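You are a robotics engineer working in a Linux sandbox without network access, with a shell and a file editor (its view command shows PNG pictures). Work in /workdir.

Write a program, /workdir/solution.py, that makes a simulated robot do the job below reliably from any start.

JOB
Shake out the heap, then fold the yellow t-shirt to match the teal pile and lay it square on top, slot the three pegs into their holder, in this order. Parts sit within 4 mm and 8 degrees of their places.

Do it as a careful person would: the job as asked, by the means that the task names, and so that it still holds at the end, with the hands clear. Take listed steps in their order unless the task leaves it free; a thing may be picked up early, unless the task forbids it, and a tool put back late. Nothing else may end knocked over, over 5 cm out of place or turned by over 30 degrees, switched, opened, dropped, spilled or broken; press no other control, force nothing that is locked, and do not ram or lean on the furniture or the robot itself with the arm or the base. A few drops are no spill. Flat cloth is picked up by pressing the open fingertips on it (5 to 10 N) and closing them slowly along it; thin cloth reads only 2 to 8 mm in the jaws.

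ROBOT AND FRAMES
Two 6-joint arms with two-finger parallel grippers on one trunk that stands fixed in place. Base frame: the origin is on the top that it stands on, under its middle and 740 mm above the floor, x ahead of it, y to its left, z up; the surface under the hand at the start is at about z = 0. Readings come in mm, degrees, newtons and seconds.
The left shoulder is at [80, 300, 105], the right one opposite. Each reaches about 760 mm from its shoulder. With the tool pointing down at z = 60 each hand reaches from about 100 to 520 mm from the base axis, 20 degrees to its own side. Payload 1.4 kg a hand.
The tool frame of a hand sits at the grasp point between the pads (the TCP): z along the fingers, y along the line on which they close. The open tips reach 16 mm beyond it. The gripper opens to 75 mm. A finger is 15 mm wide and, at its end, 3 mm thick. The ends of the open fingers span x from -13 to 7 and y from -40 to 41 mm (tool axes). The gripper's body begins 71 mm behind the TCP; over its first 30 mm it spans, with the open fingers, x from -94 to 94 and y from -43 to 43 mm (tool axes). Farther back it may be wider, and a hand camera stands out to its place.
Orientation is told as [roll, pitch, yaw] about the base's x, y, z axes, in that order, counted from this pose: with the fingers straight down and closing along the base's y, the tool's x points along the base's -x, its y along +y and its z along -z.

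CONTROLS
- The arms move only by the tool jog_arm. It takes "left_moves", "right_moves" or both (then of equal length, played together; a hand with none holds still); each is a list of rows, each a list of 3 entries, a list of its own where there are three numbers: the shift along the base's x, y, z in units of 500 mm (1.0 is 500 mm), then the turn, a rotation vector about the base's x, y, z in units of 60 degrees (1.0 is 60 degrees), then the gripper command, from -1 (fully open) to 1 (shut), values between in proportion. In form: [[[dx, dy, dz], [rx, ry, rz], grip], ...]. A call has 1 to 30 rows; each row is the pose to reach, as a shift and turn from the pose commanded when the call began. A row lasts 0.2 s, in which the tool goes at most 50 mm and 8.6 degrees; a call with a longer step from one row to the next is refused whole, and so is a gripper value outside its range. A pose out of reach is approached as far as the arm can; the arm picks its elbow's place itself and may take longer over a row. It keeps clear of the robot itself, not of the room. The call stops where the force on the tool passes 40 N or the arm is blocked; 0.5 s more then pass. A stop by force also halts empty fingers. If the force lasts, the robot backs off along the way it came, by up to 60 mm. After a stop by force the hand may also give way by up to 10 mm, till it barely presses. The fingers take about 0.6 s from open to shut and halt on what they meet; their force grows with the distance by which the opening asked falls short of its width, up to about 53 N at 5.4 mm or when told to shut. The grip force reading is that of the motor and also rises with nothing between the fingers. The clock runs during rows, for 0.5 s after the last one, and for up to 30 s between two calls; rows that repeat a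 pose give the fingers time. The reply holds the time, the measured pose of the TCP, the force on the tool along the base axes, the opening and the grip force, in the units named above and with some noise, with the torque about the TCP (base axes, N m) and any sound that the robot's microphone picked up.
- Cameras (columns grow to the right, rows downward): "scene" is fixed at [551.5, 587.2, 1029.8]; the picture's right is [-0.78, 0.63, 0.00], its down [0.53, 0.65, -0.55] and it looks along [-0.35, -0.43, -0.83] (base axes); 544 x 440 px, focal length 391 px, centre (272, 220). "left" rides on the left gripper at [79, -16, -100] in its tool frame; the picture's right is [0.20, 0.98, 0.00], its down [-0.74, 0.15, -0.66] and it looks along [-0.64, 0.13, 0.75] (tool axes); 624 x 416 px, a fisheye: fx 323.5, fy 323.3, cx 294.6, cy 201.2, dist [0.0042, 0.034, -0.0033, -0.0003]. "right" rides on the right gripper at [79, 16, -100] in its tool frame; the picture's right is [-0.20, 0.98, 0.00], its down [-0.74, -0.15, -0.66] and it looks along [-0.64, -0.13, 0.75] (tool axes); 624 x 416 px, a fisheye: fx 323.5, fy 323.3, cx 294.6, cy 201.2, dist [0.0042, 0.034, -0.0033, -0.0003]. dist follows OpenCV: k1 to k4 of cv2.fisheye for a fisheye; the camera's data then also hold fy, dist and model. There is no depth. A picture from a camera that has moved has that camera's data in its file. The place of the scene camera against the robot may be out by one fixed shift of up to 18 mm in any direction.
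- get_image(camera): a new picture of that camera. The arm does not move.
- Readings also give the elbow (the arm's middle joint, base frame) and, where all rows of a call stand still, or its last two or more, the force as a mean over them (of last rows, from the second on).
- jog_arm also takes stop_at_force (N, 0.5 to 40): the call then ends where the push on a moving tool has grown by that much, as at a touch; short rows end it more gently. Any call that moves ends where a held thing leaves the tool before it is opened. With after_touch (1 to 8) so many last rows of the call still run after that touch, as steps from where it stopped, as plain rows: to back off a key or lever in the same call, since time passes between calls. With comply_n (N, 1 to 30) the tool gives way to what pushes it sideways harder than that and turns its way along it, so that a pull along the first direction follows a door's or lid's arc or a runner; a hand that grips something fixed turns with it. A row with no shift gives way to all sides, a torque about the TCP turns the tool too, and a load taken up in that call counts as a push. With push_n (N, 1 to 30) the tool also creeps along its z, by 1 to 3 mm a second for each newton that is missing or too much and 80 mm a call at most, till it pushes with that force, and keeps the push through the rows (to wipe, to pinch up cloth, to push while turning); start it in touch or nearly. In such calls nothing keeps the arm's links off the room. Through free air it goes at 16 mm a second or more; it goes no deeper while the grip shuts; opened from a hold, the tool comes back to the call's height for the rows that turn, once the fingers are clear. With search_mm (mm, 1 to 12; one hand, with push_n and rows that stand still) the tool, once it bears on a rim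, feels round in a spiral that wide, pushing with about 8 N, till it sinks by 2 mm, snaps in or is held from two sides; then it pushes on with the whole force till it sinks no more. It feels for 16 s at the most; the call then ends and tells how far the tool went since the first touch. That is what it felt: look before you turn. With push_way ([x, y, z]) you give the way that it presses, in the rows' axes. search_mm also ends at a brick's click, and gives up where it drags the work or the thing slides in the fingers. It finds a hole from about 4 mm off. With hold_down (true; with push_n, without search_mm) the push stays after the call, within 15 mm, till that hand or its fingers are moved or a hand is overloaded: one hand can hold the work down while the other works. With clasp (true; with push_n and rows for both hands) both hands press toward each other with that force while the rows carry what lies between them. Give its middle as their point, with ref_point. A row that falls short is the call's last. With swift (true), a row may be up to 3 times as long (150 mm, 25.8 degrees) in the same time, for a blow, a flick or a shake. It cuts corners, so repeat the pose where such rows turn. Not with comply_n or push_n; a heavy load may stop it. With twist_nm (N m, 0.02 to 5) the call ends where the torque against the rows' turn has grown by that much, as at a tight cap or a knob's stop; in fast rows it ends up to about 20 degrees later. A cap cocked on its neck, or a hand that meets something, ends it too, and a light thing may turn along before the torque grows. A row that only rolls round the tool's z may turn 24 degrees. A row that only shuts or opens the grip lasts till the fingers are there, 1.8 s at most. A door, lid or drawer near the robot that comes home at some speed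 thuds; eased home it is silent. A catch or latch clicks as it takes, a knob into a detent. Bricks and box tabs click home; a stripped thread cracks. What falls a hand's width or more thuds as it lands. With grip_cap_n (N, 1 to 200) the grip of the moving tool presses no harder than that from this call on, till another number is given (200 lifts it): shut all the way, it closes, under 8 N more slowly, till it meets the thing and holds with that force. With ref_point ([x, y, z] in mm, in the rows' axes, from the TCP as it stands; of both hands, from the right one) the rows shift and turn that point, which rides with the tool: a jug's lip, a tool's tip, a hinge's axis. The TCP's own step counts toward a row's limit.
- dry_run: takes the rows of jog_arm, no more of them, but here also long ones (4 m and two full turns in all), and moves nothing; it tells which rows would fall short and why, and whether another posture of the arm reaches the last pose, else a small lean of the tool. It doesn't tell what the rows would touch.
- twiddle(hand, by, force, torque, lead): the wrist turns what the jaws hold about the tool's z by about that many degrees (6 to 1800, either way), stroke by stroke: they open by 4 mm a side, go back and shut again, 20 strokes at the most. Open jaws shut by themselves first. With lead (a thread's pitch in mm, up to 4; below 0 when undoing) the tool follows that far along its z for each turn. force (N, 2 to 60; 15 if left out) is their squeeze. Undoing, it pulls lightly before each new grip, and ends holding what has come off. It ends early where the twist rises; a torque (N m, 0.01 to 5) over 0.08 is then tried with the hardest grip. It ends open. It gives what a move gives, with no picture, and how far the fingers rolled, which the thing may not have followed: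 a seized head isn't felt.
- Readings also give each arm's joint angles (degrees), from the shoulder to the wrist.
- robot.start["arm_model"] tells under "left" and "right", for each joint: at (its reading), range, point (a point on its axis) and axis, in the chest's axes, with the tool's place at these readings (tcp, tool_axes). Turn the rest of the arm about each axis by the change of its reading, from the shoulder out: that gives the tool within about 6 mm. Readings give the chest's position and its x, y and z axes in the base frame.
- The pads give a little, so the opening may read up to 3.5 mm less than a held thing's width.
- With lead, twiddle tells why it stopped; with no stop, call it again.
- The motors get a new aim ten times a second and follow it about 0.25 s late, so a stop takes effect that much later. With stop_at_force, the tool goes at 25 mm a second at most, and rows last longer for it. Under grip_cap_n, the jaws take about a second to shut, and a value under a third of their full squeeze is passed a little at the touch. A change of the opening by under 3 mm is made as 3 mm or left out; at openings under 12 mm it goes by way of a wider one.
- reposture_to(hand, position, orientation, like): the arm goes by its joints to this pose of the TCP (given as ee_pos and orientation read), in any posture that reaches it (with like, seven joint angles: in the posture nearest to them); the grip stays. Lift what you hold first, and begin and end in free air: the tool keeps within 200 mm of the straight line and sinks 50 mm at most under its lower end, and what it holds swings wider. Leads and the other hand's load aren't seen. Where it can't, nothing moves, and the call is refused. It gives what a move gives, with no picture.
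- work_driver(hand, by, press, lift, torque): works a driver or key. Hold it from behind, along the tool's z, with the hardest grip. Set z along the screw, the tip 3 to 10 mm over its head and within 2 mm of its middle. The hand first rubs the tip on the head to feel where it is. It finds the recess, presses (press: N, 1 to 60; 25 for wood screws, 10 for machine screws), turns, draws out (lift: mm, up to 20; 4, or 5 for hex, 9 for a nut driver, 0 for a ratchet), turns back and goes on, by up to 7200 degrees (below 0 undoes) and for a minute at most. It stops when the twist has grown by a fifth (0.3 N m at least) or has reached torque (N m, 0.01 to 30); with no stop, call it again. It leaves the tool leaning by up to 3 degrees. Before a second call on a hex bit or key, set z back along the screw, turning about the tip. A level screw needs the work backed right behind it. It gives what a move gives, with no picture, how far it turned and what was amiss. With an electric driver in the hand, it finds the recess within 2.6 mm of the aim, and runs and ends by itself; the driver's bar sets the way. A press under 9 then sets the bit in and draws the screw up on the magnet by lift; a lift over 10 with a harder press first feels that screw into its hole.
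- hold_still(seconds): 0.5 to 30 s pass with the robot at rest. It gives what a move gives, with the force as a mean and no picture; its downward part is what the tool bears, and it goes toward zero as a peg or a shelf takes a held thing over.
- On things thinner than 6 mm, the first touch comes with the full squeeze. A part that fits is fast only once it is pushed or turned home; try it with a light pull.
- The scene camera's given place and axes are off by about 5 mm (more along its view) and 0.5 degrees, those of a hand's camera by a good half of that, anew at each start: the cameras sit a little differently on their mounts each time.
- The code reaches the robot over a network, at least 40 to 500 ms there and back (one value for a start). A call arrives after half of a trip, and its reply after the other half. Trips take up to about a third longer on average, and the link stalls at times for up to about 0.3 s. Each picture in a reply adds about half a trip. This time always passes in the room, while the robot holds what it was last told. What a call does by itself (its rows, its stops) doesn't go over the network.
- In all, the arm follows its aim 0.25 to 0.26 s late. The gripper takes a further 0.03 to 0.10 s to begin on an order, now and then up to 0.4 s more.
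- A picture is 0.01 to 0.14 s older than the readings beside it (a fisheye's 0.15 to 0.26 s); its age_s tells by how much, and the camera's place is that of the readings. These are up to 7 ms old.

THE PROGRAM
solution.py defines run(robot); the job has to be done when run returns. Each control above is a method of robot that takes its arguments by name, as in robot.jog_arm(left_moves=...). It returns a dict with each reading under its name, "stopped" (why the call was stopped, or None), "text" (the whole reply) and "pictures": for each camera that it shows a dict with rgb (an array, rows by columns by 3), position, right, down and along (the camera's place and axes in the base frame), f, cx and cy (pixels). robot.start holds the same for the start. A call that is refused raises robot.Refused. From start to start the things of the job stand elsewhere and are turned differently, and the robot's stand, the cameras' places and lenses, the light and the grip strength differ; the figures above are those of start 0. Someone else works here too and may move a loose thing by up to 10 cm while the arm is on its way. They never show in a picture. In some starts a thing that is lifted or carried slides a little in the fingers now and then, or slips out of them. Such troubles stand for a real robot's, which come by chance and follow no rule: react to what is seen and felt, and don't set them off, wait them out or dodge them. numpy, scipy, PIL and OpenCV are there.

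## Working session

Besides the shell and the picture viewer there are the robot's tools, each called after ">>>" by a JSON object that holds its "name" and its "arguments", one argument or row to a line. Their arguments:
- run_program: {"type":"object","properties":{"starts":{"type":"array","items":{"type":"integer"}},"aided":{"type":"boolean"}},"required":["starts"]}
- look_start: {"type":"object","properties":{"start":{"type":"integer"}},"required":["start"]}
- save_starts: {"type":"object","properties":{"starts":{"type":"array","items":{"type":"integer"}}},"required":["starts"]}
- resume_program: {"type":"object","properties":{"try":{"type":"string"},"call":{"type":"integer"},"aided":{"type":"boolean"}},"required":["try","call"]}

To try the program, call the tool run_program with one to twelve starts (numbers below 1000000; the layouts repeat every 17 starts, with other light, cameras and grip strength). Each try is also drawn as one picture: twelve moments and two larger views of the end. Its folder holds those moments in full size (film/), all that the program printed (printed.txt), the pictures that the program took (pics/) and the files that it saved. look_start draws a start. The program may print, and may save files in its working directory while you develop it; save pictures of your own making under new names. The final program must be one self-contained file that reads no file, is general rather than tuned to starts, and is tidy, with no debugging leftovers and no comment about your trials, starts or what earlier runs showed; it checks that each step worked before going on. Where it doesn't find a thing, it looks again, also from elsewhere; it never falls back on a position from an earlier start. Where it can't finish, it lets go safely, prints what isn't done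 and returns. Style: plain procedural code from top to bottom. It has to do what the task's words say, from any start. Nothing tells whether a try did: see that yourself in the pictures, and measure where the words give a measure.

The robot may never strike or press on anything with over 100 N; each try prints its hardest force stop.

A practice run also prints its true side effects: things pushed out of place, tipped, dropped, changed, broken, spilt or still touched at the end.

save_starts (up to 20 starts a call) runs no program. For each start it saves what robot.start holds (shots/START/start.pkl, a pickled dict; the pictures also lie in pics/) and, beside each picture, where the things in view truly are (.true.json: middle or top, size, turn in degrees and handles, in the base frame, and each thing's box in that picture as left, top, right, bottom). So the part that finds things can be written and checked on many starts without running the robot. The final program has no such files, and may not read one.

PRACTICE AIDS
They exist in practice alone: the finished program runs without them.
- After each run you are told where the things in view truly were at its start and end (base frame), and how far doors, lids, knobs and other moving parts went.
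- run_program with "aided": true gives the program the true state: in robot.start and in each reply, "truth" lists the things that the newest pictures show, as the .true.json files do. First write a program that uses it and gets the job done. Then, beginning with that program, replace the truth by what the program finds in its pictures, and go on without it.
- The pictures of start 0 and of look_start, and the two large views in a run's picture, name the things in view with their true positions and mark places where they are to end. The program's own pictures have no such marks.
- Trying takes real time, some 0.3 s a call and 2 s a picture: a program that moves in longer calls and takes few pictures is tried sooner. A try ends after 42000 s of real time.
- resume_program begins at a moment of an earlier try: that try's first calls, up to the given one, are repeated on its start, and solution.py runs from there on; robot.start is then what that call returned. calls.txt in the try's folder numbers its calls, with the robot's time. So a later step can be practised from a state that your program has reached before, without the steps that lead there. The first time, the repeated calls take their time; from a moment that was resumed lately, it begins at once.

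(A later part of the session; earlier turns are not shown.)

```bash
cd /workdir; cat src/d_shirt.py
```

```text
# ---------------------------------------------------------------- shaking out

FULL_LENGTH = 405  # a shirt that measures less from its hem has its top fallen over
SLEEVES = 242  # how far the spread sleeves end from the shirt's middle


def choose_lane(pile):
    """The shirt is laid out straight ahead, or askew by as much as keeps its sleeve off the things on the right."""
    picture = look_down("right", np.array([440, pile[1] + 90, 0]), 300)
    found = [points for colour in (green, red) for points in patches(picture, colour, (490, -300), (60, 250), 2, (10,))
             if len(points) > 120]
    state["skew"] = np.clip((np.concatenate(found + [[[0, -400]]])[:, 1].max() + 275) / 7.4, 0, 13)
    log('  skew', state['skew'], [f[:, 1].max() for f in found if len(f)])  #dbg


def lane(distance):
    """The point of the shirt's middle line that lies this far from the hem."""
    return np.array([152, 1.5 * state["skew"]]) + distance * heading(state["skew"])


def reach(hand, p):
    return np.linalg.norm(p - BASE[hand])


def see_heap(centre):
    """The heap's footprint as the left hand sees it from above."""
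    for height in (340, 400):
        picture = look_down("left", at(centre, 0), height)
        points = footprint(picture, yellow, centre, 320, 1.5, (1, 6))
        if len(points) < 2000:
            raise Setback("the shirt is not where it was seen")
        centre = box_of(points)[0]
        u, v = project(picture, np.column_stack([points, np.ones(len(points))]))
        if v.min() > 6:
            break
    return points


def side_edge(points, side):
    """How unlike a hem the shirt's left (1) or right (-1) edge is, and the far and the near end of that edge."""
    far = tip_of(points, unit([0.6, side]))
    near = tip_of(nearby(points, far, 350), unit([-1, 0.4 * side]))
    length, edge = np.linalg.norm(near - far), unit(near - far)
    s, t = (points - far) @ edge, (points - far) @ left_of(edge) * side
    bulges = [t[abs(s - share * length) < 4].min() for share in np.linspace(0.1, 0.9, 15)]
    return np.abs(bulges).mean() + abs(length - 290) / 20, far, near


def heap_spots(points, by_hem):
    """Where to pinch the heap: at the two points of its outline that lie farthest apart, or by the corners of its hem,
    which is the straighter of its side edges after it has hung from those two points."""
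    ends, inward = farthest_pair(points), 0
    if by_hem:
        ends = min((side_edge(points, side) for side in (1, -1)), key=lambda edge: edge[0])[1:]
        inward = unit(points.mean(0) - np.mean(ends, 0))
    ends = dict(zip(HANDS, sorted(ends, key=lambda p: -p[1])))
    return {h: spot(points, p, unit(ends[OTHER[h]] - p) + inward, 27, -AHEAD) for h, p in ends.items()}


def take_heap(points, by_hem):
    """Pinch the heap with both hands. What is out of reach is dragged nearer first."""
    for _ in range(4):
        if np.linalg.norm(np.subtract(*farthest_pair(points))) < 320 or not state["shaken"]:
            points = see_heap(box_of(points)[0])
        spots = heap_spots(points, by_hem)
        far = max(HANDS, key=lambda h: reach(h, spots[h]["seen"]))
        end = spots[far]["seen"]
        if reach(far, end) < 585:
            return take(spots, above=160)
        hand = min(HANDS, key=lambda h: reach(h, end))
        take({hand: spots[far]}, above=160)
        p, R = pose(hand)
        goal = p[:2] + unit(BASE[far] - end) * (reach(far, end) - 545)
        carry([{hand: (at(q, z), R)} for q, z in ((p, 22), (goal, 22), (goal, 12))])
        let_go({hand: -spots[far]["inward"] * 22})
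        points = see_shirt()
    raise Setback("the shirt is out of reach")


def shake_and_lay():
    """Hang the shirt between the hands, pull it taut, shake it and draw it flat onto the table."""
    def hands(x, z):
        return {h: (np.array([x, 8 * state["skew"] + SIDE[h] * half, z]), tool(0)) for h in HANDS}

    care = (0.2, 1, 0.2)
    half = max(span() / 2, 125)
    carry([shifted(HANDS, UP * 130), hands(380, 430)], care)
    excess = 0
    while half < 240:
        before, step = span() / 2, min(35 if half < 180 else 25, 249 - half)
        half = before + step
        carry([hands(380, 430)], care)
        excess += max(0, half - span() / 2)
        half = span() / 2
        log('span', span(), 'tension', tension(), 'excess', excess)  #dbg
        if half - before < step * 0.6 or tension() > 7:
            break
    half -= min(excess, 25) + 3
    jerk = np.array([60, 0, -40])
    play({h: [(p + jerk * k, R, 0) for k in (0, 1, 0, 1, 0)]
          for h, (p, R) in planned([hands(380, 430)], care)[-1].items()}, swift=True)
    carry([hands(222, 360)], care, rest=1)
    end = 548 if half > 215 else 505
    carry([hands(x, z) for x, z in ((247, 330), (318, 251), (end - 114, 134), (end - 28, 45), (end, 16))], care)
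    let_go({h: np.array([6.0, SIDE[h] * 22]) for h in HANDS}, 24)


def hem_corner(points, hem, along, side):
    near = nearby(points, hem + side * 150 + along * 10, 50)
    return corner_of(np.vstack([near, hem + side * 130 + along * 30]), side, -along)


def find_hem(points, expected):
    """Middle of the hem, direction toward the collar, and how well the outline of the lower body fits there;
    a direction near the expected one counts for more."""
    s, t = np.mgrid[-28:124:4, -188:192:4]
    depth = np.minimum(s, 160 - abs(t))
    weight = np.where(depth > 8, 0.2 + (depth < 36), 0) - 1.0 * (depth < -8)
    weight *= 1 + 3 * np.exp(-np.hypot(s, 160 - abs(t)) / 40)
    centre, found = points.mean(0), []
    for along in map(heading, range(0, 360, 4)):
        fits = cv2.matchTemplate(np.float32(raster(points, centre, 340, 4, along)), np.float32(weight), cv2.TM_CCORR)
        row, column = np.unravel_index(fits.argmax(), fits.shape)
        hem = centre + along * (4 * row + 28 - 340) + left_of(along) * (4 * column + 188 - 340)
        found.append((fits.max() / weight[weight > 0].sum() + 0.05 * (along @ expected > 0.94), hem, along))
    fit, hem, along = max(found, key=lambda f: f[0])
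    left, right = [hem_corner(points, hem, along, side * left_of(along)) for side in (1, -1)]
    log('  hem', ((left + right) / 2).round(), angle(along).round(), angle(-left_of(left - right)).round(1), 'fit', round(float(fit), 2), 'width', np.linalg.norm(left - right).round(), 'length', ((points - hem) @ along).max().round())  #dbg
    return (left + right) / 2, -left_of(unit(left - right)), fit


def middle_line(points, hem, along):
    """Hem, direction and width of a shirt that lies open, by its two sides."""
    s, t = (points - hem) @ along, (points - hem) @ left_of(along)
    levels = np.arange(30, 200, 20)
    sides = np.array([np.percentile(np.append(t[abs(s - level) < 6], 0), [0.5, 99.5]) for level in levels])
    slope, aside = np.polyfit(levels, sides.mean(1), 1)
    return hem + left_of(along) * aside, unit(along + left_of(along) * slope), np.percentile(np.ptp(sides, axis=1), 30)


def lies_flat(points, hem, along, width):
    s, t = (points - hem) @ along, (points - hem) @ left_of(along)
    filled = 4 * ((abs(t) < 120) & (s > 200) & (s < 380)).sum() / (240 * 180)
    log('  flat?', 'filled', filled.round(2))  #dbg
    return s.max() > 418 and filled > 0.97 and width > 292


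def front_is_up(hem, along, length):
    """The front collar shows at the top of a shirt whose front is up, or on the flap that has fallen over
    the back of one that does not lie at full length."""
    centre, full = hem + along * (length - 85), length > FULL_LENGTH
    picture = look_down("left", at(centre, 0), 260)
    score = neckline(picture, "left", centre, (50 if full else 65, 50), along if full else -along, 8)[0]
    log('  neckline', round(float(score), 2), 'full', full)  #dbg
    return (score > 1.1) == full


def take_hem(points, hem, along, yaw, camera, slants=(0, 0)):
    """Pinch the hem at its corners, with the pair of hands facing `yaw`."""
    side = left_of(along) * np.sign(along @ heading(yaw))
    take({h: edge_spot(points, hem_corner(points, hem, along, SIDE[h] * side), -along, SIDE[h] * side,
                       23 - slant / 2, 25, slant, camera) for h, slant in zip(HANDS, slants)})


def hoist(goal, yaw):
    """Stations that lift the shirt from the table to hang over a goal."""
    return [pair(midpoint() + (goal - midpoint()) * share, z, facing() + (yaw - facing()) * turned)
            for share, turned, z in ((0.03, 0, 120), (0.2, 0.2, 260), (0.5, 0.6, 390), (1, 1, 425))]


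def lay_in_lane(points, hem, along, yaw):
    """Hang the shirt by its hem and draw it flat onto the table, hem toward the robot."""
    skew = state["skew"]
    take_hem(points, hem, along, yaw, None if abs(yaw) < 45 else -AHEAD)
    carry(hoist(lane(435), skew), rest=2)
    path = ((435, 370), (352, 300), (228, 195), (112, 90), (46, 32), (21, 10))
    carry([pair(lane(s), z, skew) for s, z in path], step=40)
    let_go({h: -26 * heading(skew - SIDE[h] * 11) for h in HANDS})


def lay_crosswise(points, hem, along, yaw):
    """Lay the shirt with its hem along the middle, where either hand reaches either corner."""
    take_hem(points, hem, along, yaw, heading(yaw + 90), (0, 20))
    path = ((380, 130, 410, 35), (360, 220, 340, 60), (325, 200, 230, 80), (310, 110, 90, 90), (310, 45, 12, 90))
    carry(hoist(np.array([380, 60]), 10) + [pair((x, y), z, turned) for x, y, z, turned in path])
    let_go({h: np.array([-5 * SIDE[h], -26]) for h in HANDS})


def shake_out():
    """Shake the shirt and lay it by its hem until it lies flat in the lane with its back up."""
    expected, front_up, by_hem, lays = np.zeros(2), None, False, 0
    for _ in range(12):
        points = see_shirt()
        hem, along, fit = find_hem(points, expected)
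        hem, along, width = middle_line(points, hem, along)
        length = ((points - hem) @ along).max()
        log('  line', hem.round(), angle(along).round(1), 'width', width.round(), 'length', length.round())  #dbg
        corners = [hem + side * 135 * left_of(along) for side in (1, -1)]
        yaws = [yaw for yaw, taken in ((angle(along), corners), (angle(-along), corners[::-1]))
                if abs(yaw) < 112 and all(135 < reach(h, p) < 590 for h, p in zip(HANDS, taken))]
        try:
            if not (state["shaken"] and fit > 0.95 and width > 283 and yaws):
                log('  WAY', 'hem' if by_hem else 'ends')  #dbg
                take_heap(points, by_hem)
                shake_and_lay()
                expected, front_up, by_hem, lays = -AHEAD if by_hem else AHEAD, None, not by_hem, 0
                state["shaken"] = True
                continue
            by_hem = False
            if length > FULL_LENGTH or front_up is None:
                front_up = front_is_up(hem, along, length)
            in_lane = np.linalg.norm(hem - lane(0)) < 80 and along @ heading(state["skew"]) > 0.975
            if in_lane and not front_up and (lies_flat(points, hem, along, width) or lays > 1 and length > FULL_LENGTH):
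                return hem, along
            right_way = [yaw for yaw in yaws if (along @ heading(yaw) < 0) == front_up]
            if right_way or abs(yaws[0]) > 45:
                lay_in_lane(points, hem, along, (right_way + yaws)[0])
                expected, front_up, lays = heading(state["skew"]), not right_way, lays + bool(right_way)
            else:
                lay_crosswise(points, hem, along, yaws[0])
                expected, front_up = left_of(AHEAD), True
        except TROUBLE as trouble:
            print("Trying again, as", trouble)
            log('SETBACK', repr(trouble))  #dbg
            put_down()
            front_up, by_hem = None, False
    raise Setback("the shirt does not come to lie flat")


# ---------------------------------------------------------------- folding

def mirrored(hand, line, out, z):
    """Where the cloth in a hand comes to lie when it is folded about the line through a point."""
    p = pose(hand)[0][:2]
    return at(p - 2 * out * ((p - line) @ out), z)


def fold_side(points, hem, along, hand, widths):
    """Fold the side and sleeve that lie toward this hand onto the shirt's back, `widths` from its middle
    at the chest and at the hem. The other hand takes the hem's corner first and leans out of the way."""
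    out, other, s = SIDE[hand] * left_of(along), OTHER[hand], (points - hem) @ along
    cuff = tip_of(points[(s > 265) & (s < 385)], out)
    park()
    take({other: edge_spot(points, hem_corner(points, hem, along, out), out, -along, 30, 22, 0, -AHEAD)})
    carry([{other: (pose(other)[0] + UP * 8, follow(other, np.eye(3), out * 35))}])
    take({hand: spot(points, cuff, -out, 22, -AHEAD)}, 10)
    slack = max(0, SLEEVES - (cuff - hem) @ out) / 8  # a bunched sleeve stretches as it is folded over
    log('  cuff', ((cuff - hem) @ along).round(), ((cuff - hem) @ out).round())  #dbg
    goals = {hand: mirrored(hand, hem + out * (widths[0] - slack), out, 17),
             other: mirrored(other, hem + out * widths[1], out, 15)}
    fold(goals, out, 0.75, 40, 22)


def edges(points, hem, along, hand):
    """How far the side toward this hand lies from the shirt's middle, at the chest and at the hem."""
    s, t = (points - hem) @ along, SIDE[hand] * (points - hem) @ left_of(along)
    found = np.array([np.percentile(np.append(t[abs(s - level) < 35], 0), 99.5) for level in (325, 45)])
    log('  edges', hand, [round(np.percentile(np.append(t[abs(s - level) < 15], 0), 99.5)) for level in (20, 60, 130, 200, 270, 330, 385)])  #dbg
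    return found


def fold_sides(hem, along, width):
    """Fold the shirt to a strip of this width that tapers toward the hem, so that the shoulders will cover that."""
    points = see_shirt()
    hem, along, _ = middle_line(points, *find_hem(points, along)[:2])
    widths = np.array([width, width - 6]) / 2
    for hand, roll in zip(HANDS, (7, 4)):
        fold_side(points, hem, along, hand, widths + roll)
        points = sharpened(see_shirt(14))
        if abs(edges(points, hem, along, hand) - widths).max() > 32:
            raise Setback("a side of the shirt did not fold over as it should")
    edges(points, hem, along, 'left')  #dbg
    return points, along


def fold_in_half(points, along):
    """Lay the shoulders on the hem; gives the footprint of the folded shirt and its picture."""
    left, s = left_of(along), points @ along
    corners = {h: corner_of(points[s > s.max() - 90], SIDE[h] * left, along) for h in HANDS}
    take({h: edge_spot(points, corners[h], SIDE[h] * left, along, 14, 30, 35, -AHEAD) for h in HANDS}, 12, 12, least=2)
    line = along * (np.mean(list(corners.values()), 0) @ along + np.percentile(s, 1) - 38) / 2
    sides = np.percentile(points[s < s.min() + 100] @ left, [1, 99])
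    aside = 0.8 * (sides.mean() - midpoint() @ left)
    log('  half', 'aside', aside.round(), 'span', span().round(), 'length', np.ptp(s).round(), 'line', (line @ along - s.min()).round())  #dbg
    fold({h: mirrored(h, line, along, 24) + at(left * aside, 0) for h in HANDS}, along, 0.38, 20, 28)
    return see_folded(yellow, box_of(see_shirt(30))[0], 14)


# ---------------------------------------------------------------- the pile

PILE_TOP = 50
LET_GO_AT = PILE_TOP + 17
LONGEST, SHORTEST = 782, 166  # how far from their axes the arms reach with the shirt hanging from them


def see_pile():
    """Find the teal pile's footprint; gives its middle, axis, length and width."""
    for radius in (200, 300):
        park((300, -400), radius)
        points = footprint(look("scene"), teal, (300, -400), 330, 2, (12, PILE_TOP))
        if len(points) > 6000:
            state["pile"] = see_folded(teal, box_of(points)[0], PILE_TOP - 12)[0]
            log('  pile hand', *[np.round(v, 2) for v in box_of(state['pile'])])  #dbg
            return box_of(state["pile"])
    raise Setback("the teal pile is not in sight")


def within_reach(places):
    """The nearest places for both hands, as far apart as before, that the arms can take."""
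    x, y = (places["right"] - at(BASE["right"], 0))[:2]
    shift = np.array([max(0, np.sqrt(max(0, SHORTEST ** 2 - y ** 2)) - x), 0, 0])
    x, y, z = places["left"] + shift - at(BASE["left"], 105)
    longest = 20 + np.sqrt((LONGEST - 20) ** 2 - z ** 2)
    shift[1] = max(0, -y - np.sqrt(longest ** 2 - x ** 2))
    return {h: p + shift for h, p in places.items()}


def side_spot(points, along, hand):
    """On the folded shirt's side, a little way from its fold; deeper where a sleeve peeks out."""
    out, s = SIDE[hand] * left_of(along), points @ along
    corner = corner_of(points[s > s.max() - 80], out, along)
    place = corner - along * 62
    peeking = np.percentile(points[abs(s - place @ along) < 10] @ out, 99) - corner @ out
    log('  peeking', hand, peeking.round())  #dbg
    return spot(points, place + out * peeking, -out, 34 + np.clip(peeking - 6, 0, 20), -AHEAD)


def take_packet(points, along):
    """Pinch the folded shirt's sides and lift it a little. A hand that holds only its upper half takes it anew."""
    spots = {h: side_spot(points, along, h) for h in HANDS}
    for attempt in range(3):
        for hand in spots:
            take({hand: spots[hand]}, 26, 15, least=4.3)
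        carry([shifted(HANDS, UP * 45)], step=20, rest=1)
        spots = {h: dict(state["grip"][h], depth=state["grip"][h]["depth"] + 7)
                 for h in HANDS if reading(h, "grip_width") < 4.35}
        log('  TRIAL', [reading(h, 'grip_width') for h in HANDS])  #dbg
        if not spots or attempt == 2:
            return
        carry([{h: (at(pose(h)[0], 10), pose(h)[1]) for h in HANDS}], step=20)
        let_go({h: -s["inward"] * 30 for h, s in spots.items()})


def stack(points, along):
    """Lift the folded shirt near its fold and draw it onto the pile, collar first.

    The left hand holds it from the side, so that it reaches the pile, and rolls with it.
    """
    middle, along, length, _ = box_of(points, along)
    left, end = left_of(along), points[(points - middle) @ along > length / 2 - 80]
    centre, axis = see_pile()[:2]
    take_packet(points, along)
    starts = {h: pose(h)[0][:2] for h in HANDS}
    ahead = (midpoint() - middle) @ along
    aside = (midpoint() - np.mean([corner_of(end, side * left, along) for side in (1, -1)], 0)) @ left - 2
    ends = {h: centre + axis * (ahead + farther) + left_of(axis) * (aside + SIDE[h] * (span() / 2 + 2))
            for h, farther in zip(HANDS, (12, 1))}
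    hang = length / 2 + ahead - 10
    log('  stack', {h: (starts[h].round(), ends[h].round(), reading(h, 'grip_width')) for h in HANDS}, 'span', span().round(), 'hang', round(hang), 'aside', aside.round())  #dbg

    def station(share, shift, z, roll=30, lean=75):
        """A share of the way to the pile, with the held end tipped up by so many degrees."""
        places = within_reach({h: at(starts[h] + (ends[h] - starts[h]) * share + shift, z + 4 * (h == "left") * share)
                               for h in HANDS})
        swing = turn(UP, share * (angle(axis) - angle(along)))
        leans = {"left": -left * lean, "right": state["grip"]["right"]["inward"] * 25}
        return {h: (places[h], follow(h, swing @ turn(at(left, 0), -min(roll, most)), leans[h]))
                for h, most in zip(HANDS, (30, 25))}

    high, behind = PILE_TOP + hang + 25, left_of(axis) * 10 - axis * hang
    carry([station(share, -along * hang * back, z, lean=lean) for share, back, z, lean in
           ((0, 0.26, hang * 0.6, 45), (0, 0.43, hang + 15, 50), (0.1, 0.26, high, 55))], step=30)
    carry([station(0.7, -axis * 60, high), station(1, behind * 0.82, high)], step=30, rest=2)
    look('scene')  #dbg
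    path = ((0.81, 0.865, 30), (0.51, 0.58, 30), (0.22, 0.23, 30), (0.05, 0.045, 18), (0, 0, 0))
    carry([station(1, behind * back, LET_GO_AT + (hang - 17) * z, roll) for back, z, roll in path],
          floor=PILE_TOP - 25, step=26)
    let_go({"left": -unit(pose("left")[1][:2, 2]) * 36}, 18)
    if np.linalg.norm(pose("right")[0][:2] - ends["right"]) > 8:
        carry([{"right": (at(ends["right"], LET_GO_AT), pose("right")[1])}], step=15)
    let_go({"right": -state["grip"]["right"]["inward"] * 36}, 18)
    fly({"left": (np.array([330, 150, 150]), tool(0, (12, 0)))}, 150)


def fold_fault(points, picture, z):
    """How far a folded shirt is from the size and square shape of the pile, with its collar in the middle on top;
    up to 1 passes as neat. Loose cloth looks a little larger than the pressed pile."""
    middle, axis, length, width = box_of(points)
    larger = np.subtract((length, width), box_of(state["pile"])[2:])
    shown, collar = neckline(picture, "right", middle - axis * (length / 2 - 65), (35, 50), -axis, z)
    log('  FOLD', middle.round(), angle(axis).round(1), length.round(), width.round(), 'larger', larger.round(), 'out', outline_of(points, middle, axis)[1].round(), 'fill', (4 * len(points) / length / width).round(2), 'collar', round(float(shown), 2), ((collar - middle) @ left_of(axis)).round())  #dbg
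    return max(*abs(larger - 9) / 20, *outline_of(points, middle, axis)[1] / 15,
               (0.9 - 4 * len(points) / length / width) / 0.06,
               abs((collar - middle) @ left_of(axis)) / 25, 1.4 * (shown < 0.7))


def stack_fault():
    """Likewise for the shirt on the pile, whose edges it is to follow."""
    centre, axis = box_of(state["pile"])[:2]
    points, picture = see_folded(deep_yellow, centre, PILE_TOP + 8)
    edges = outline_of(points, centre, axis)[0]
    beyond = edges - outline_of(state["pile"], centre, axis)[0]
    uncovered = [outline_of(part, centre, axis)[0] - edges
                 for part in patches(picture, teal, centre, 170, 2, (PILE_TOP - 12,)) if len(part) > 500]
    log('  STACK', 'beyond', beyond.round(), 'turn', (angle(box_of(points, axis)[1]) - angle(axis)).round(), 'teal', np.round(uncovered))  #dbg
    return max(fold_fault(points, picture, PILE_TOP + 12), *abs(beyond - 5) / 19, *np.ravel(uncovered) / 20,
               abs(angle(box_of(points, axis)[1]) - angle(axis)) / 8)


def undo():
    """Pinch the upper layers in the middle of the shirt, wherever it lies, and let it fall open."""
    park((300, -200), 330)
    scene = look("scene")
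    points = footprint(scene, yellow, (350, -100), (300, 720), 2, (10,))
    if len(points) < 2000:
        raise Setback("the yellow shirt is not in sight")
    floor = PILE_TOP * (np.linalg.norm(points.mean(0) - state["pile"].mean(0)) < 170)
    points = footprint(scene, yellow, (350, -100), (300, 720), 2, (floor + 10,))
    centre = min(points, key=lambda p: np.linalg.norm(p - points.mean(0)))
    hand = min(HANDS, key=lambda h: reach(h, centre))
    take({hand: spot(points, centre, SIDE[hand] * left_of(AHEAD), 22, -AHEAD, floor + 10)}, 20, 0, 170)
    draw_out(hand)
```

```bash
cd /workdir; cat src/e_pegs.py; cat src/f_job.py; cat src/job34.py; cat src/z_dbg.py
```

```text
# ---------------------------------------------------------------- pegs and holder

SLOTS = (30.0, 0.0, -30.0)  # places of the slots across the holder
SLOT_FLOOR, RAIL_TOP = 8, 16
GRIP_HEIGHT = 8.5  # of the fingertips over a held peg's underside, so that they stay above the rails
SUNK = 4.9  # a peg that has gone down this far from the rails is in its slot
TABLE_END = 575  # beyond this x the cameras see the room


def greenness(view):
    r, g, b = view[..., 0], view[..., 1], view[..., 2]
    return (g - r - np.maximum(0, b - g + 8)) / (g + 30)


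def redness(view):
    r, g, b = view[..., 0], view[..., 1], view[..., 2]
    return (r - g - 2.5 * np.maximum(0, g - b)) / (r + 30) - 0.12


def green(view, step):
    return (greenness(view) > 0.03) & (view[..., 2] - view[..., 0] < 0.8 * (view[..., 1] - view[..., 0]))


def green_block(view, step):
    """Green, without the fringe of the teal pile, and with the slots between the holder's rails filled in."""
    pile = morph(morph(teal(view, step), cv2.MORPH_OPEN, 40 / step), cv2.MORPH_DILATE, 14 / step)
    return morph(green(view, step) & ~pile, cv2.MORPH_CLOSE, 30 / step)


def red(view, step):
    return (redness(view) > 0.08) & (view[..., 0] > 70)


def pink(view):
    """Red, even where glare has bleached it."""
    r, g, b = view[..., 0], view[..., 1], view[..., 2]
    return r - g - 1.5 * np.maximum(0, g - b) > 6


def holder_shape(hit):
    """How far inside the holder's green parts each line of sight passes; `hit` gives its x and y at a height."""
    levels = [hit(z) for z in (SLOT_FLOOR, RAIL_TOP)]
    outline = np.max([np.minimum(47 - abs(x), 50 - abs(y)) for x, y in levels], 0)
    slots = [np.min([np.minimum(41 - abs(x), 7.8 - abs(y - slot)) for x, y in levels], 0) for slot in SLOTS]
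    return np.minimum(outline, -np.max(slots, 0))


def peg_shape(hit, layers=((0.5, 10), (3, 28), (8.5, 38), (14, 28), (16.5, 10))):
    """Likewise for a peg; each layer has a height and tells how far the tapered end reaches there."""
    levels = [(hit(z), length) for z, length in layers]
    return np.max([np.minimum(np.minimum(38 + x, length - x), 6 - abs(y)) for (x, y), length in levels], 0)


def slotted_peg_shape(hit):
    return peg_shape(hit, ((6.5, 36), (8.5, 38), (14, 28), (16.5, 10)))


def placed(frame, places, z):
    """Points for a grid of places at one height in the frame of a pose."""
    return frame[0] + np.dstack([places, np.full(places.shape[:2], z)]) @ frame[1].T


def fit(picture, colour, shape, guess, half, doubt):
    """Pose of a thing, near a guess, at which its shape covers the pixels of its colour best, and the misfit.

    `doubt` tells how far the guess may be off: shifts and turns along the thing's own axes.
    """
    p, R = guess
    points = placed(guess, grid((0, 0), half, 1), 10)
    view = sample(picture, points)
    strength = colour(view)
    dim = view.max(-1) < 0.42 * np.percentile(view.max(-1), 70)
    glare = (view.min(-1) > 215) | ((view.min(-1) > 150) & (redness(view) > -0.1))
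    hidden = (dim & (strength < 0.1)) | glare | (red(view, 1) & (colour is greenness))
    clear = ~morph(hidden, cv2.MORPH_DILATE, 3)
    target = np.clip(0.4 + 5 * strength, 0, 1)
    eye, doubt = np.array(picture["position"], float), np.array(doubt, float)

    def moved(change):
        return p + R @ (change * doubt)[:3], R @ cv2.Rodrigues(np.radians((change * doubt)[3:]))[0]

    def misfit(change, blur, used):
        q, S = moved(change)
        origin, sight = (eye - q) @ S, (points[used] - eye) @ S
        inside = shape(lambda z: (origin[:2] + sight[:, :2] * (z - origin[2]) / sight[:, 2:]).T)
        wrong = 0.5 + 0.5 * np.tanh(inside / blur) - target[used]
        return np.concatenate([np.tanh(1.5 * wrong) * blur / 1.5, change * 2.5])

    change = np.zeros(6)
    for blur, skip in ((5, 3), (2, 2), (0.8, 1)):
        used = clear & (np.indices(clear.shape) % skip == 0).all(0)
        found = least_squares(misfit, change, args=(blur, used), max_nfev=12)
        change = found.x
    state['fit'] = view, target, clear, np.arctanh(misfit(change, 0.8, np.ones(clear.shape, bool))[:-6].reshape(clear.shape) * 1.5 / .8) / 1.5 + target  #dbg
    return moved(change), (abs(found.fun) > 0.38).sum() / max(1200, target[used].sum())


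def combined(a, b):
    """Pose b, given in the frame of pose a."""
    return a[0] + a[1] @ b[0], a[1] @ b[1]


def inverse(a):
    return -a[1].T @ a[0], a[1].T


def level(p, yaw):
    return at(p, SLOT_FLOOR), turn(UP, yaw)


def holder_in(picture, guess=None):
    """The holder's pose in a hand's picture, or None."""
    guesses = [guess] if guess else []
    for points in patches(picture, green_block, np.array(picture["position"]) + [80, 0, 0], 300, 2, (12,)):
        centre, axis, length, width = box_of(points)
        if 60 < min(length, width) and max(length, width) < 135:
            guesses += [(at(centre, 0), turn(UP, angle(axis) + extra)) for extra in (0, 90, -90)]
    for start in guesses:
        if start[1][0, 0] > -0.1:
            holder, misfit = fit(picture, greenness, holder_shape, start, 64, (10, 10, 10, 3, 3, 6))
            log('  holder', show(holder), 'misfit', round(misfit, 3))  #dbg
            stayed = start is guess and np.linalg.norm(holder[0] - guess[0]) < 8
            if misfit < (0.42 if stayed else 0.2):
                return holder
    return None


def pegs_in(picture, centre, half):
    """Rough poses of the pegs in a picture, by their near ends, since glare may bleach the far ones."""
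    found = []
    for points in patches(picture, red, centre, half, 1, (20,)):
        middle, axis, length, width = box_of(points)
        if width > length:
            axis, length, width = left_of(axis) * np.sign(-axis[1]), width, length
        log('  red', middle.round(), round(angle(axis)), round(length), round(width))  #dbg
        if 16 < length < 110 and width < 36 and middle[0] - axis[0] * length / 2 < TABLE_END - 15:
            found.append(level(middle + axis * (40 - length / 2), angle(axis)))
    return found


def seat(holder, slot):
    return combined(holder, (np.array([0, slot, SLOT_FLOOR]), np.eye(3)))


def peg_in_slot(picture, holder, slot):
    """The pose of the peg that covers a slot, if one does, and whether it lies flat in it."""
    place = seat(holder, slot)
    if pink(sample(picture, placed(place, grid((-15, 0), (18, 5), 1), 14))).mean() < 0.15:
        return None, False
    peg, misfit = fit(picture, redness, slotted_peg_shape, place, (50, 14), (5, 5, 0.3, 0.2, 0.3, 5))
    off = combined(inverse(place), peg)
    aside = abs(off[0][1]) + 38 * abs(off[1][1, 0])
    log('  seated', slot, show(off), 'aside', aside.round(1), 'misfit', round(misfit, 3))  #dbg
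    return peg, misfit < 0.25 and abs(off[0][0]) < 6 and aside < 6


def upright(places, yaw):
    """Tool axes with which the right hand reaches these places, its jaws level and closing across `yaw`."""
    return plan({"right": (np.array(places), tool(yaw))}, SAME_SLOPE)[0]["right"]


def find_holder():
    """Roughly where the scene camera shows the holder."""
    for radius in (200, 320):
        park((450, -380), radius)
        for points in patches(look("scene"), green_block, (400, -200), (200, 560), 2, (12,)):
            if all(75 < size < 160 for size in box_of(points)[2:]):
                return box_of(points)[0]
    raise Setback("the peg holder is not in sight")


def survey_pegs():
    """The holder, its empty slots and the pegs that are not yet in it, seen from aside and above."""
    holder, loose = None, []
    for shift in ((-70, -90), (-70, -170), (-60, 110), (-70, -280), (-150, -60), (-70, -20)):
        place = at(state["holder"] + shift, 105)
        fly({"right": (place, upright([place], 0))}, 105, 0)
        picture = look("right")
        seen = holder_in(picture)
        if seen:
            holder, state["holder"] = seen, seen[0][:2]
            slots = {slot: peg_in_slot(picture, holder, slot) for slot in SLOTS}
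            covering = [peg for peg, _ in slots.values() if peg]
            loose = [peg for peg, seated in slots.values() if peg and not seated]
        elif not holder:
            state["holder"] = find_holder()
            continue
        margin = (60, 14) if seen else (70, 45)
        loose += [peg for peg in pegs_in(picture, place, 280)
                  if all(abs(combined(inverse(other), peg)[0][:2] / margin).max() > 1 for other in covering)]
        if loose or len(covering) == len(SLOTS):
            return holder, [slot for slot, (peg, _) in slots.items() if not peg], loose
    raise Setback("the holder or a peg is not in sight")


def touch_down():
    """Lower the right hand till it bears on something; gives its height."""
    for _ in range(4):
        z = pose("right")[0][2]
        go(shifted(["right"], 0), rest=6, push_n=7, push_way=[0, 0, -1])
        if z - pose("right")[0][2] < 4:
            break
    return pose("right")[0][2]


def holds_peg():
    return state["opening"]["right"] == 0 and reading("right", "grip_width") > 8


def pick_peg(peg, holder, heights):
    """Take a peg by its middle, at the first of these heights over the ground that works; gives its pose in the hand."""
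    hand = "right"
    for _ in range(4):
        R = upright([at(peg[0], 8), at(peg[0], 50), at(holder[0], 50)], angle(peg[1][:, 0]))
        fly({hand: (at(peg[0], 55) + 8 * peg[1][:, 0], R)}, 70, 32)
        picture, before = look(hand), peg
        guesses = [peg] + sorted(pegs_in(picture, peg[0], 130), key=lambda other: np.linalg.norm(other[0] - peg[0]))[:1]
        peg, misfit = min((fit(picture, redness, peg_shape, guess, (55, 16), (8, 5, 1, 0.3, 0.5, 8)) for guess in guesses),
                          key=lambda found: found[1])
        log('  peg', show(peg), 'misfit', round(misfit, 3), 'was', show(before))  #dbg
        if misfit > 0.5:
            raise Setback("the peg is not where it was seen")
        if np.linalg.norm((peg[0] - before[0])[:2]) < 20:
            break
    R = turn(UP, angle(peg[1][:, 0]) - angle(before[1][:, 0])) @ R
    go({hand: (at(peg[0], 36), R)}, rest=1)
    go({hand: (at(peg[0], 14 + sag(R)), R)}, step=24)
    ground = touch_down()
    for height in heights:
        goal = at(peg[0], ground + height), R
        for _ in range(3):
            go({hand: goal}, opening=32)
            if np.linalg.norm((pose(hand)[0] - goal[0]) * (0.5, 0.5, 1)) < 1.3:
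                break
        go(shifted([hand], 0), opening=0, rest=3)
        p, axes = pose(hand)
        log('  ground', round(ground, 1), 'delta', round(p[2] - ground, 1))  #dbg
        if holds_peg():
            return combined(inverse((p, axes)), (at(p, ground), axes_from(np.cross(axes[:, 1], UP), -axes[:, 2])))
        go(shifted([hand], 0), opening=32, rest=2)
    raise Setback("the fingers missed the peg")


def end_gap(picture, holder, y):
    """How far behind the holder's near edge a peg begins that rests on the rails at y."""
    peg = redness(sample(picture, placed(holder, grid((-27, y), (25, 3), 0.25), RAIL_TOP)))
    wall = greenness(sample(picture, placed(holder, grid((-27, y), (25, 8), 0.25), SLOT_FLOOR)))
    return (np.argmax(peg.mean(1) > 0) - np.argmax(wall.mean(1) > 0)) / 4


def see_held_peg(grasp, holder, slot, height=None):
    """The newest estimates of the peg's pose in the hand and of the holder's pose, from the hand's camera.

    `height` tells how far the peg is over the floor of the slot, if that is known.
    """
    picture = look("right")
    if not holds_peg():
        raise Setback("the peg slipped from the fingers")
    holder = holder_in(picture, holder)
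    if not holder:
        raise Setback("the holder is not where it was seen")
    p, R = combined(pose("right"), grasp)
    if height:
        eye = np.array(picture["position"], float)
        p = eye + (p - eye) * (seat(holder, slot)[0][2] + height - eye[2]) / (p[2] - eye[2])
    peg, misfit = fit(picture, redness, peg_shape, (p, R), (55, 14), (6, 3, 0.2, 0.1, 0.3, 0.2))
    grasp = combined(inverse(pose("right")), peg)
    if height:
        x, y = combined(inverse(holder), peg)[0][:2]
        log('  gap', round(x, 1), end_gap(picture, holder, y) - 9.3)  #dbg
        holder = combined(holder, (np.array([np.clip(x + 9.3 - end_gap(picture, holder, y), -3, 10), 0, 0]), np.eye(3)))
    log('  held', height, *map(np.round, peg_offset(grasp, holder, slot), (1, 1)), 'misfit', round(misfit, 3), 'grasp', grasp[0].round(1))  #dbg
    return grasp, holder


def peg_offset(grasp, holder, slot):
    """The held peg's shift and turn from its seat."""
    p, R = combined(inverse(seat(holder, slot)), combined(pose("right"), grasp))
    return p, angle(R[:, 0])


def rest_on_rail(grasp, holder, slot, side):
    """Set the peg on the rail to one side of its slot, where the camera shows its offset without parallax."""
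    hand = "right"

    def over_rail(z):
        (p, R), (off, twist) = pose(hand), peg_offset(grasp, holder, slot)
        return {hand: (at(p + holder[1] @ ([2, 7 * side, 0] - off * [1, 1, 0]), z), turn(UP, -twist) @ R)}

    p, R = pose(hand)
    clear = max(p[2] + 15, SLOT_FLOOR + GRIP_HEIGHT + sag(R) + 30)
    go({hand: (at(p, clear), R)}, step=20)
    for _ in range(4):
        go(over_rail(clear), step=30)
        grasp, holder = see_held_peg(grasp, holder, slot)
        if np.linalg.norm(over_rail(clear)[hand][0] - pose(hand)[0]) < 6:
            break
    go(over_rail(pose(hand)[0][2] - np.clip(peg_offset(grasp, holder, slot)[0][2] - 10, 8, 20)), step=12)
    touch_down()
    return see_held_peg(grasp, holder, slot, RAIL_TOP - SLOT_FLOOR)


def corner_first(grasp, holder, slot, side):
    """Dip a near corner of the peg into the slot, slide it to the slot's side and set the peg upright there;
    tells whether it has sunk to the floor."""
    hand = "right"
    (p, R), twist = pose(hand), peg_offset(grasp, holder, slot)[1]
    origin, axes = seat(holder, slot)
    corner = combined(combined((p, R), grasp), (np.array([-38, 6.5 * side, 0]), np.eye(3)))[0]

    def tipped(x, y, rise, roll=18, pitch=4):
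        swing = turn(axes[:, 0], -side * roll) @ turn(axes[:, 1], -pitch) @ turn(UP, -twist)
        place = at(origin + axes @ [x - 38, side * y, RAIL_TOP - SLOT_FLOOR], corner[2] + rise)
        return {hand: (place + swing @ (p - corner), swing @ R)}

    go(shifted([hand], UP * 12), tipped(4.5, 1, 10), step=8)
    go(tipped(1.5, 4, 2), step=5)
    rise = touch_down() - tipped(1.5, 4, 0)[hand][0][2]
    push = {"step": 3, "rest": 3, "push_n": 4, "push_way": [0, 0, -1]}
    go(tipped(0, 4, rise), tipped(0, 18, rise, pitch=0), tipped(0, 15, rise, 0, 0), wait=1, **push)
    if 1.5 < p[2] - pose(hand)[0][2] < SUNK:
        log('  half sunk', round(p[2] - pose(hand)[0][2], 1), 'at', peg_offset(grasp, holder, slot)[0].round(1))  #dbg
        go(shifted([hand], -7 * np.sign(peg_offset(grasp, holder, slot)[0][0] + 1) * axes[:, 0]), **push)
    log('  SANK', round(p[2] - pose(hand)[0][2], 1), 'at', peg_offset(grasp, holder, slot)[0].round(1))  #dbg
    return p[2] - pose(hand)[0][2] > SUNK


def insert_peg(grasp, holder, slot):
    for _ in range(4):
        side = state["side"] = -state["side"]
        grasp, holder = rest_on_rail(grasp, holder, slot, -side)
        if corner_first(grasp, holder, slot, side):
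            go(shifted(["right"], -side * 4 * holder[1][:, 1]))
            return release_peg()
    raise Setback("the peg does not go into its slot")


def release_peg():
    go(shifted(["right"], 0), opening=26, rest=2)
    go(shifted(["right"], -pose("right")[1][:, 2] * 45), step=20)


def set_down(place):
    """Lay the held peg down; one that is held on its side is rolled upright."""
    hand = "right"
    p, R = pose(hand)
    rolled = turn(np.cross(R[:, 1], UP), -62 if reading(hand, "grip_width") > 14.5 else 0) @ R
    go({hand: (at(p, 60), R)}, {hand: (at(place, 60), R)}, {hand: (at(place, 60), rolled)}, step=30)
    go({hand: (at(place, 22), rolled)}, step=20)
    touch_down()
    release_peg()


def slot_pegs():
    """Put the loose pegs into the empty slots until all three are seen to sit in them.

    A peg that lies on the holder or on its side is first laid down properly beside the holder.
    """
    state.update(holder=find_holder(), side=1)
    for _ in range(8):
        holder, empty, loose = survey_pegs()
        if not loose:
            return
        peg, *others = sorted(loose, key=lambda other: np.linalg.norm(other[0] - holder[0]))
        on_holder = abs(combined(inverse(holder), peg)[0][:2]).max() < 52
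        free = next(p for p in (holder[0] + holder[1] @ [-25, y, 0] for y in range(100, 500, 50))
                    if all(np.linalg.norm(other[0] - p) > 48 for other in others))
        try:
            grasp = pick_peg(peg, holder, (1.5,) if on_holder else (GRIP_HEIGHT, 1.5))
            if np.linalg.norm(grasp[0]) < 4.5 or reading("right", "grip_width") > 14.5 or not empty:
                set_down(free)
            else:
                insert_peg(grasp, holder, max(empty, key=lambda s: np.linalg.norm(seat(holder, s)[0] - peg[0])))
        except TROUBLE as setback:
            print("Trying again, as", setback)
            log('SETBACK', setback)  #dbg
            if holds_peg():
                set_down(free)
            else:
                release_peg()
    raise Setback("not all pegs are in the holder")


# ---------------------------------------------------------------- the job

PASSING = (1.0, 1.05, 1.2, np.inf)  # the fault up to which the shirt stays on the pile, attempt by attempt


def fold_and_stack(width, passing):
    """One attempt at the shirt, from the heap to the pile; gives the fault of the stack."""
    hem, along = shake_out()
    if not state["calibrated"]:
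        calibrate(hem, along)
    points, along = fold_sides(hem, along, width)
    points, picture = fold_in_half(points, along)
    if fold_fault(points, picture, 18) > 1.5 * passing:
        raise Setback("the fold does not match the pile")
    stack(points, along)
    fault = stack_fault()
    log('  FAULT', round(fault, 2))  #dbg
    if fault > passing:
        raise Setback("the shirt does not lie neatly on the pile")
    return fault


def do_shirt():
    """Fold the shirt onto the pile, and begin anew where that has not come out neat."""
    centre, _, _, width = see_pile()
    choose_lane(centre)
    for attempt, passing in enumerate(PASSING):
        try:
            if attempt:
                undo()
            fault = fold_and_stack(width - 14, passing)
        except TROUBLE as trouble:
            print("Attempt", attempt + 1, "at the shirt failed:", trouble)
            log('FAILED', repr(trouble))  #dbg
            put_down()
            continue
        if fault > 1.2:
            raise Setback("it lies on the pile, but not neatly")
        return
    raise Setback("it is not on the pile")


def run(robot):
    state.update(robot=robot, readings=robot.start, opening={h: 75 for h in HANDS}, grip={}, shaken=False,
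                 calibrated=False, errors={name: usual for name, (usual, _) in ERRORS.items()})
    state["mount"] = {h: camera_mount(h) for h in HANDS}
    for name, step in (("the shirt", do_shirt), ("the pegs", slot_pegs)):
        try:
            step()
            print("Done:", name)
        except TROUBLE as trouble:
            print("Not done:", name, "-", trouble)
    park()
class Late(Exception): pass
def job():
    centre, _, _, width = see_pile()
    choose_lane(centre)
    for attempt in range(2):
        try:
            if attempt or V['mess']: undo()
            fold_and_stack(width - 14, 1.05 if not attempt and not V['mess'] else np.inf)
            break
        except TROUBLE as e:
            log('FAILED', repr(e)); print('FAILED', e); look('scene'); put_down()
            if time.time() - state['t0'] > 6000: break
    park(state['pile'].mean(0), 200); look('scene')
    V['pegs'] = 1
    slot_pegs(); log('PEGS DONE'); print('pegs done')
    park(); look('scene')
_see = see_shirt
def see_shirt(*a):
    if time.time() - state['t0'] > (9000 if not a else 11000): raise Late()
    return _see(*a)
def run(robot):
    begin(robot); V.update(VAR[which(robot)]); log(V)
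    try: job()
    except (*TROUBLE, Late) as e: log('STOPPED', repr(e)); print('STOPPED', repr(e)); park(); look('scene')
    finally: dump()
VAR = {i: dict(trace=0, pegs=0, mess=i in (17, 18, 21, 29, 30, 33, 5, 9)) for i in IDS}
import time, pickle, inspect
V = {}
def log(*a):
    with open('log.txt', 'a') as f: print(*a, file=f)
def where():
    names = [f.function for f in inspect.stack(0)[2:]]
    names = names[:names.index('run')] if 'run' in names else names
    names = [n for n in names if n not in ('g', 'play', 'follow', 'look', 'job', '<dictcomp>', '<listcomp>')]
    return '.'.join(names[::-1][:3]) or 'job'
def note(rows):
    r = state['readings']; state['n'] += 1
    extra = [l for l in r['text'].split('\n') if not l.startswith(('time_s', 'left_', 'right_', 'chest', 'stop')) and 'allow a turn' not in l]
    log('#%d' % state['n'], where(), 't', r['time_s'], 'wall %.0f' % (time.time() - state['t0']), r['stopped'] or '', extra or '')
    for h in rows:
        log('   ', h, pose(h)[0].round(1), 'err', (pose(h)[0] - rows[h][-1][0]).round(), r[h + '_orientation'], 'F', r[h + '_wrist_force'], 'w', r[h + '_grip_width'])
def keep(c, r, p):
    state['n'] += 1; tag = where()
    state['log'].append((tag, c, dict({k: v for k, v in state['readings'].items() if k not in ('pictures', 'text')}, n=state['n'], truth=r.get('truth'), errors=dict(state['errors']), raw={k: v for k, v in r['pictures'][c].items() if k != 'rgb'}), p))
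    cv2.imwrite('v%03d_%s_%s.jpg' % (state['n'], tag, c), np.asarray(p['rgb'])[:, :, ::-1], [1, 90])
    if 'truth' in r and V.get('pegs'):
        log('  TRUTH #%d' % state['n'], *[(t['name'][:5], t['centre'], t['yaw'], t['tilt']) for t in r['truth'] if 'red' in t['name'] or 'holder' in t['name'] or 'laundry' in t['name'] and c == 'scene'])
    if 'truth' in r and c == 'scene':
        state['truth'] = r['truth']
        for t in r['truth']:
            if 'yellow' in t['name']: log('  TRUTH #%d' % state['n'], {k: np.round(v, 2).tolist() for k, v in t.items() if k not in ('name', 'box')})
            elif 'teal' in t['name'] and t['centre'][2] > 30: log('  TRUTH pile', t['centre'], t['yaw'])
def dump():
    L = [(t, c, r, dict(p, rgb=cv2.imencode('.png', np.asarray(p['rgb']))[1])) for t, c, r, p in state['log']]
    pickle.dump(L, open('log.pkl', 'wb'))
def begin(robot):
    state.update(robot=robot, readings=robot.start, opening={h: 75 for h in HANDS}, grip={}, t0=time.time(), n=0, log=[], truth=robot.start.get('truth'))
    state.update(shaken=False, calibrated=False, errors={name: usual for name, (usual, _) in ERRORS.items()}); state['mount'] = {h: camera_mount(h) for h in HANDS}
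def truth(name): return [t for t in state['truth'] if name in t['name']]
def which(robot):
    k = robot.start['pictures']['scene']['position']
    return min(IDS, key=lambda i: np.linalg.norm(np.subtract(IDS[i], k)))
def trace(st, wishes, cost):
    if not V.get('trace'): return
    q = {h: joints(h, *st[h]) for h in st}
    log('    plan', where(), '%.2f' % cost, *['%s p%s q%s x%s z%s s%.0f ex%.0f' % (h[0], st[h][0].round().astype(int), q[h].round().astype(int), st[h][1][:, 0].round(1), st[h][1][:, 2].round(1), strain(h, q[h][None], balls(OTHER[h], q[OTHER[h]]) if len(q) > 1 else None, 0)[0], np.degrees(np.arccos(np.clip(st[h][1][:, 0] @ wishes[h][1][:, 0], -1, 1))) if wishes else 0) for h in st])
def show(P): return '%s %s' % (P[0].round(1), Rot.from_matrix(P[1]).as_euler('xyz', degrees=True).round(1))
```

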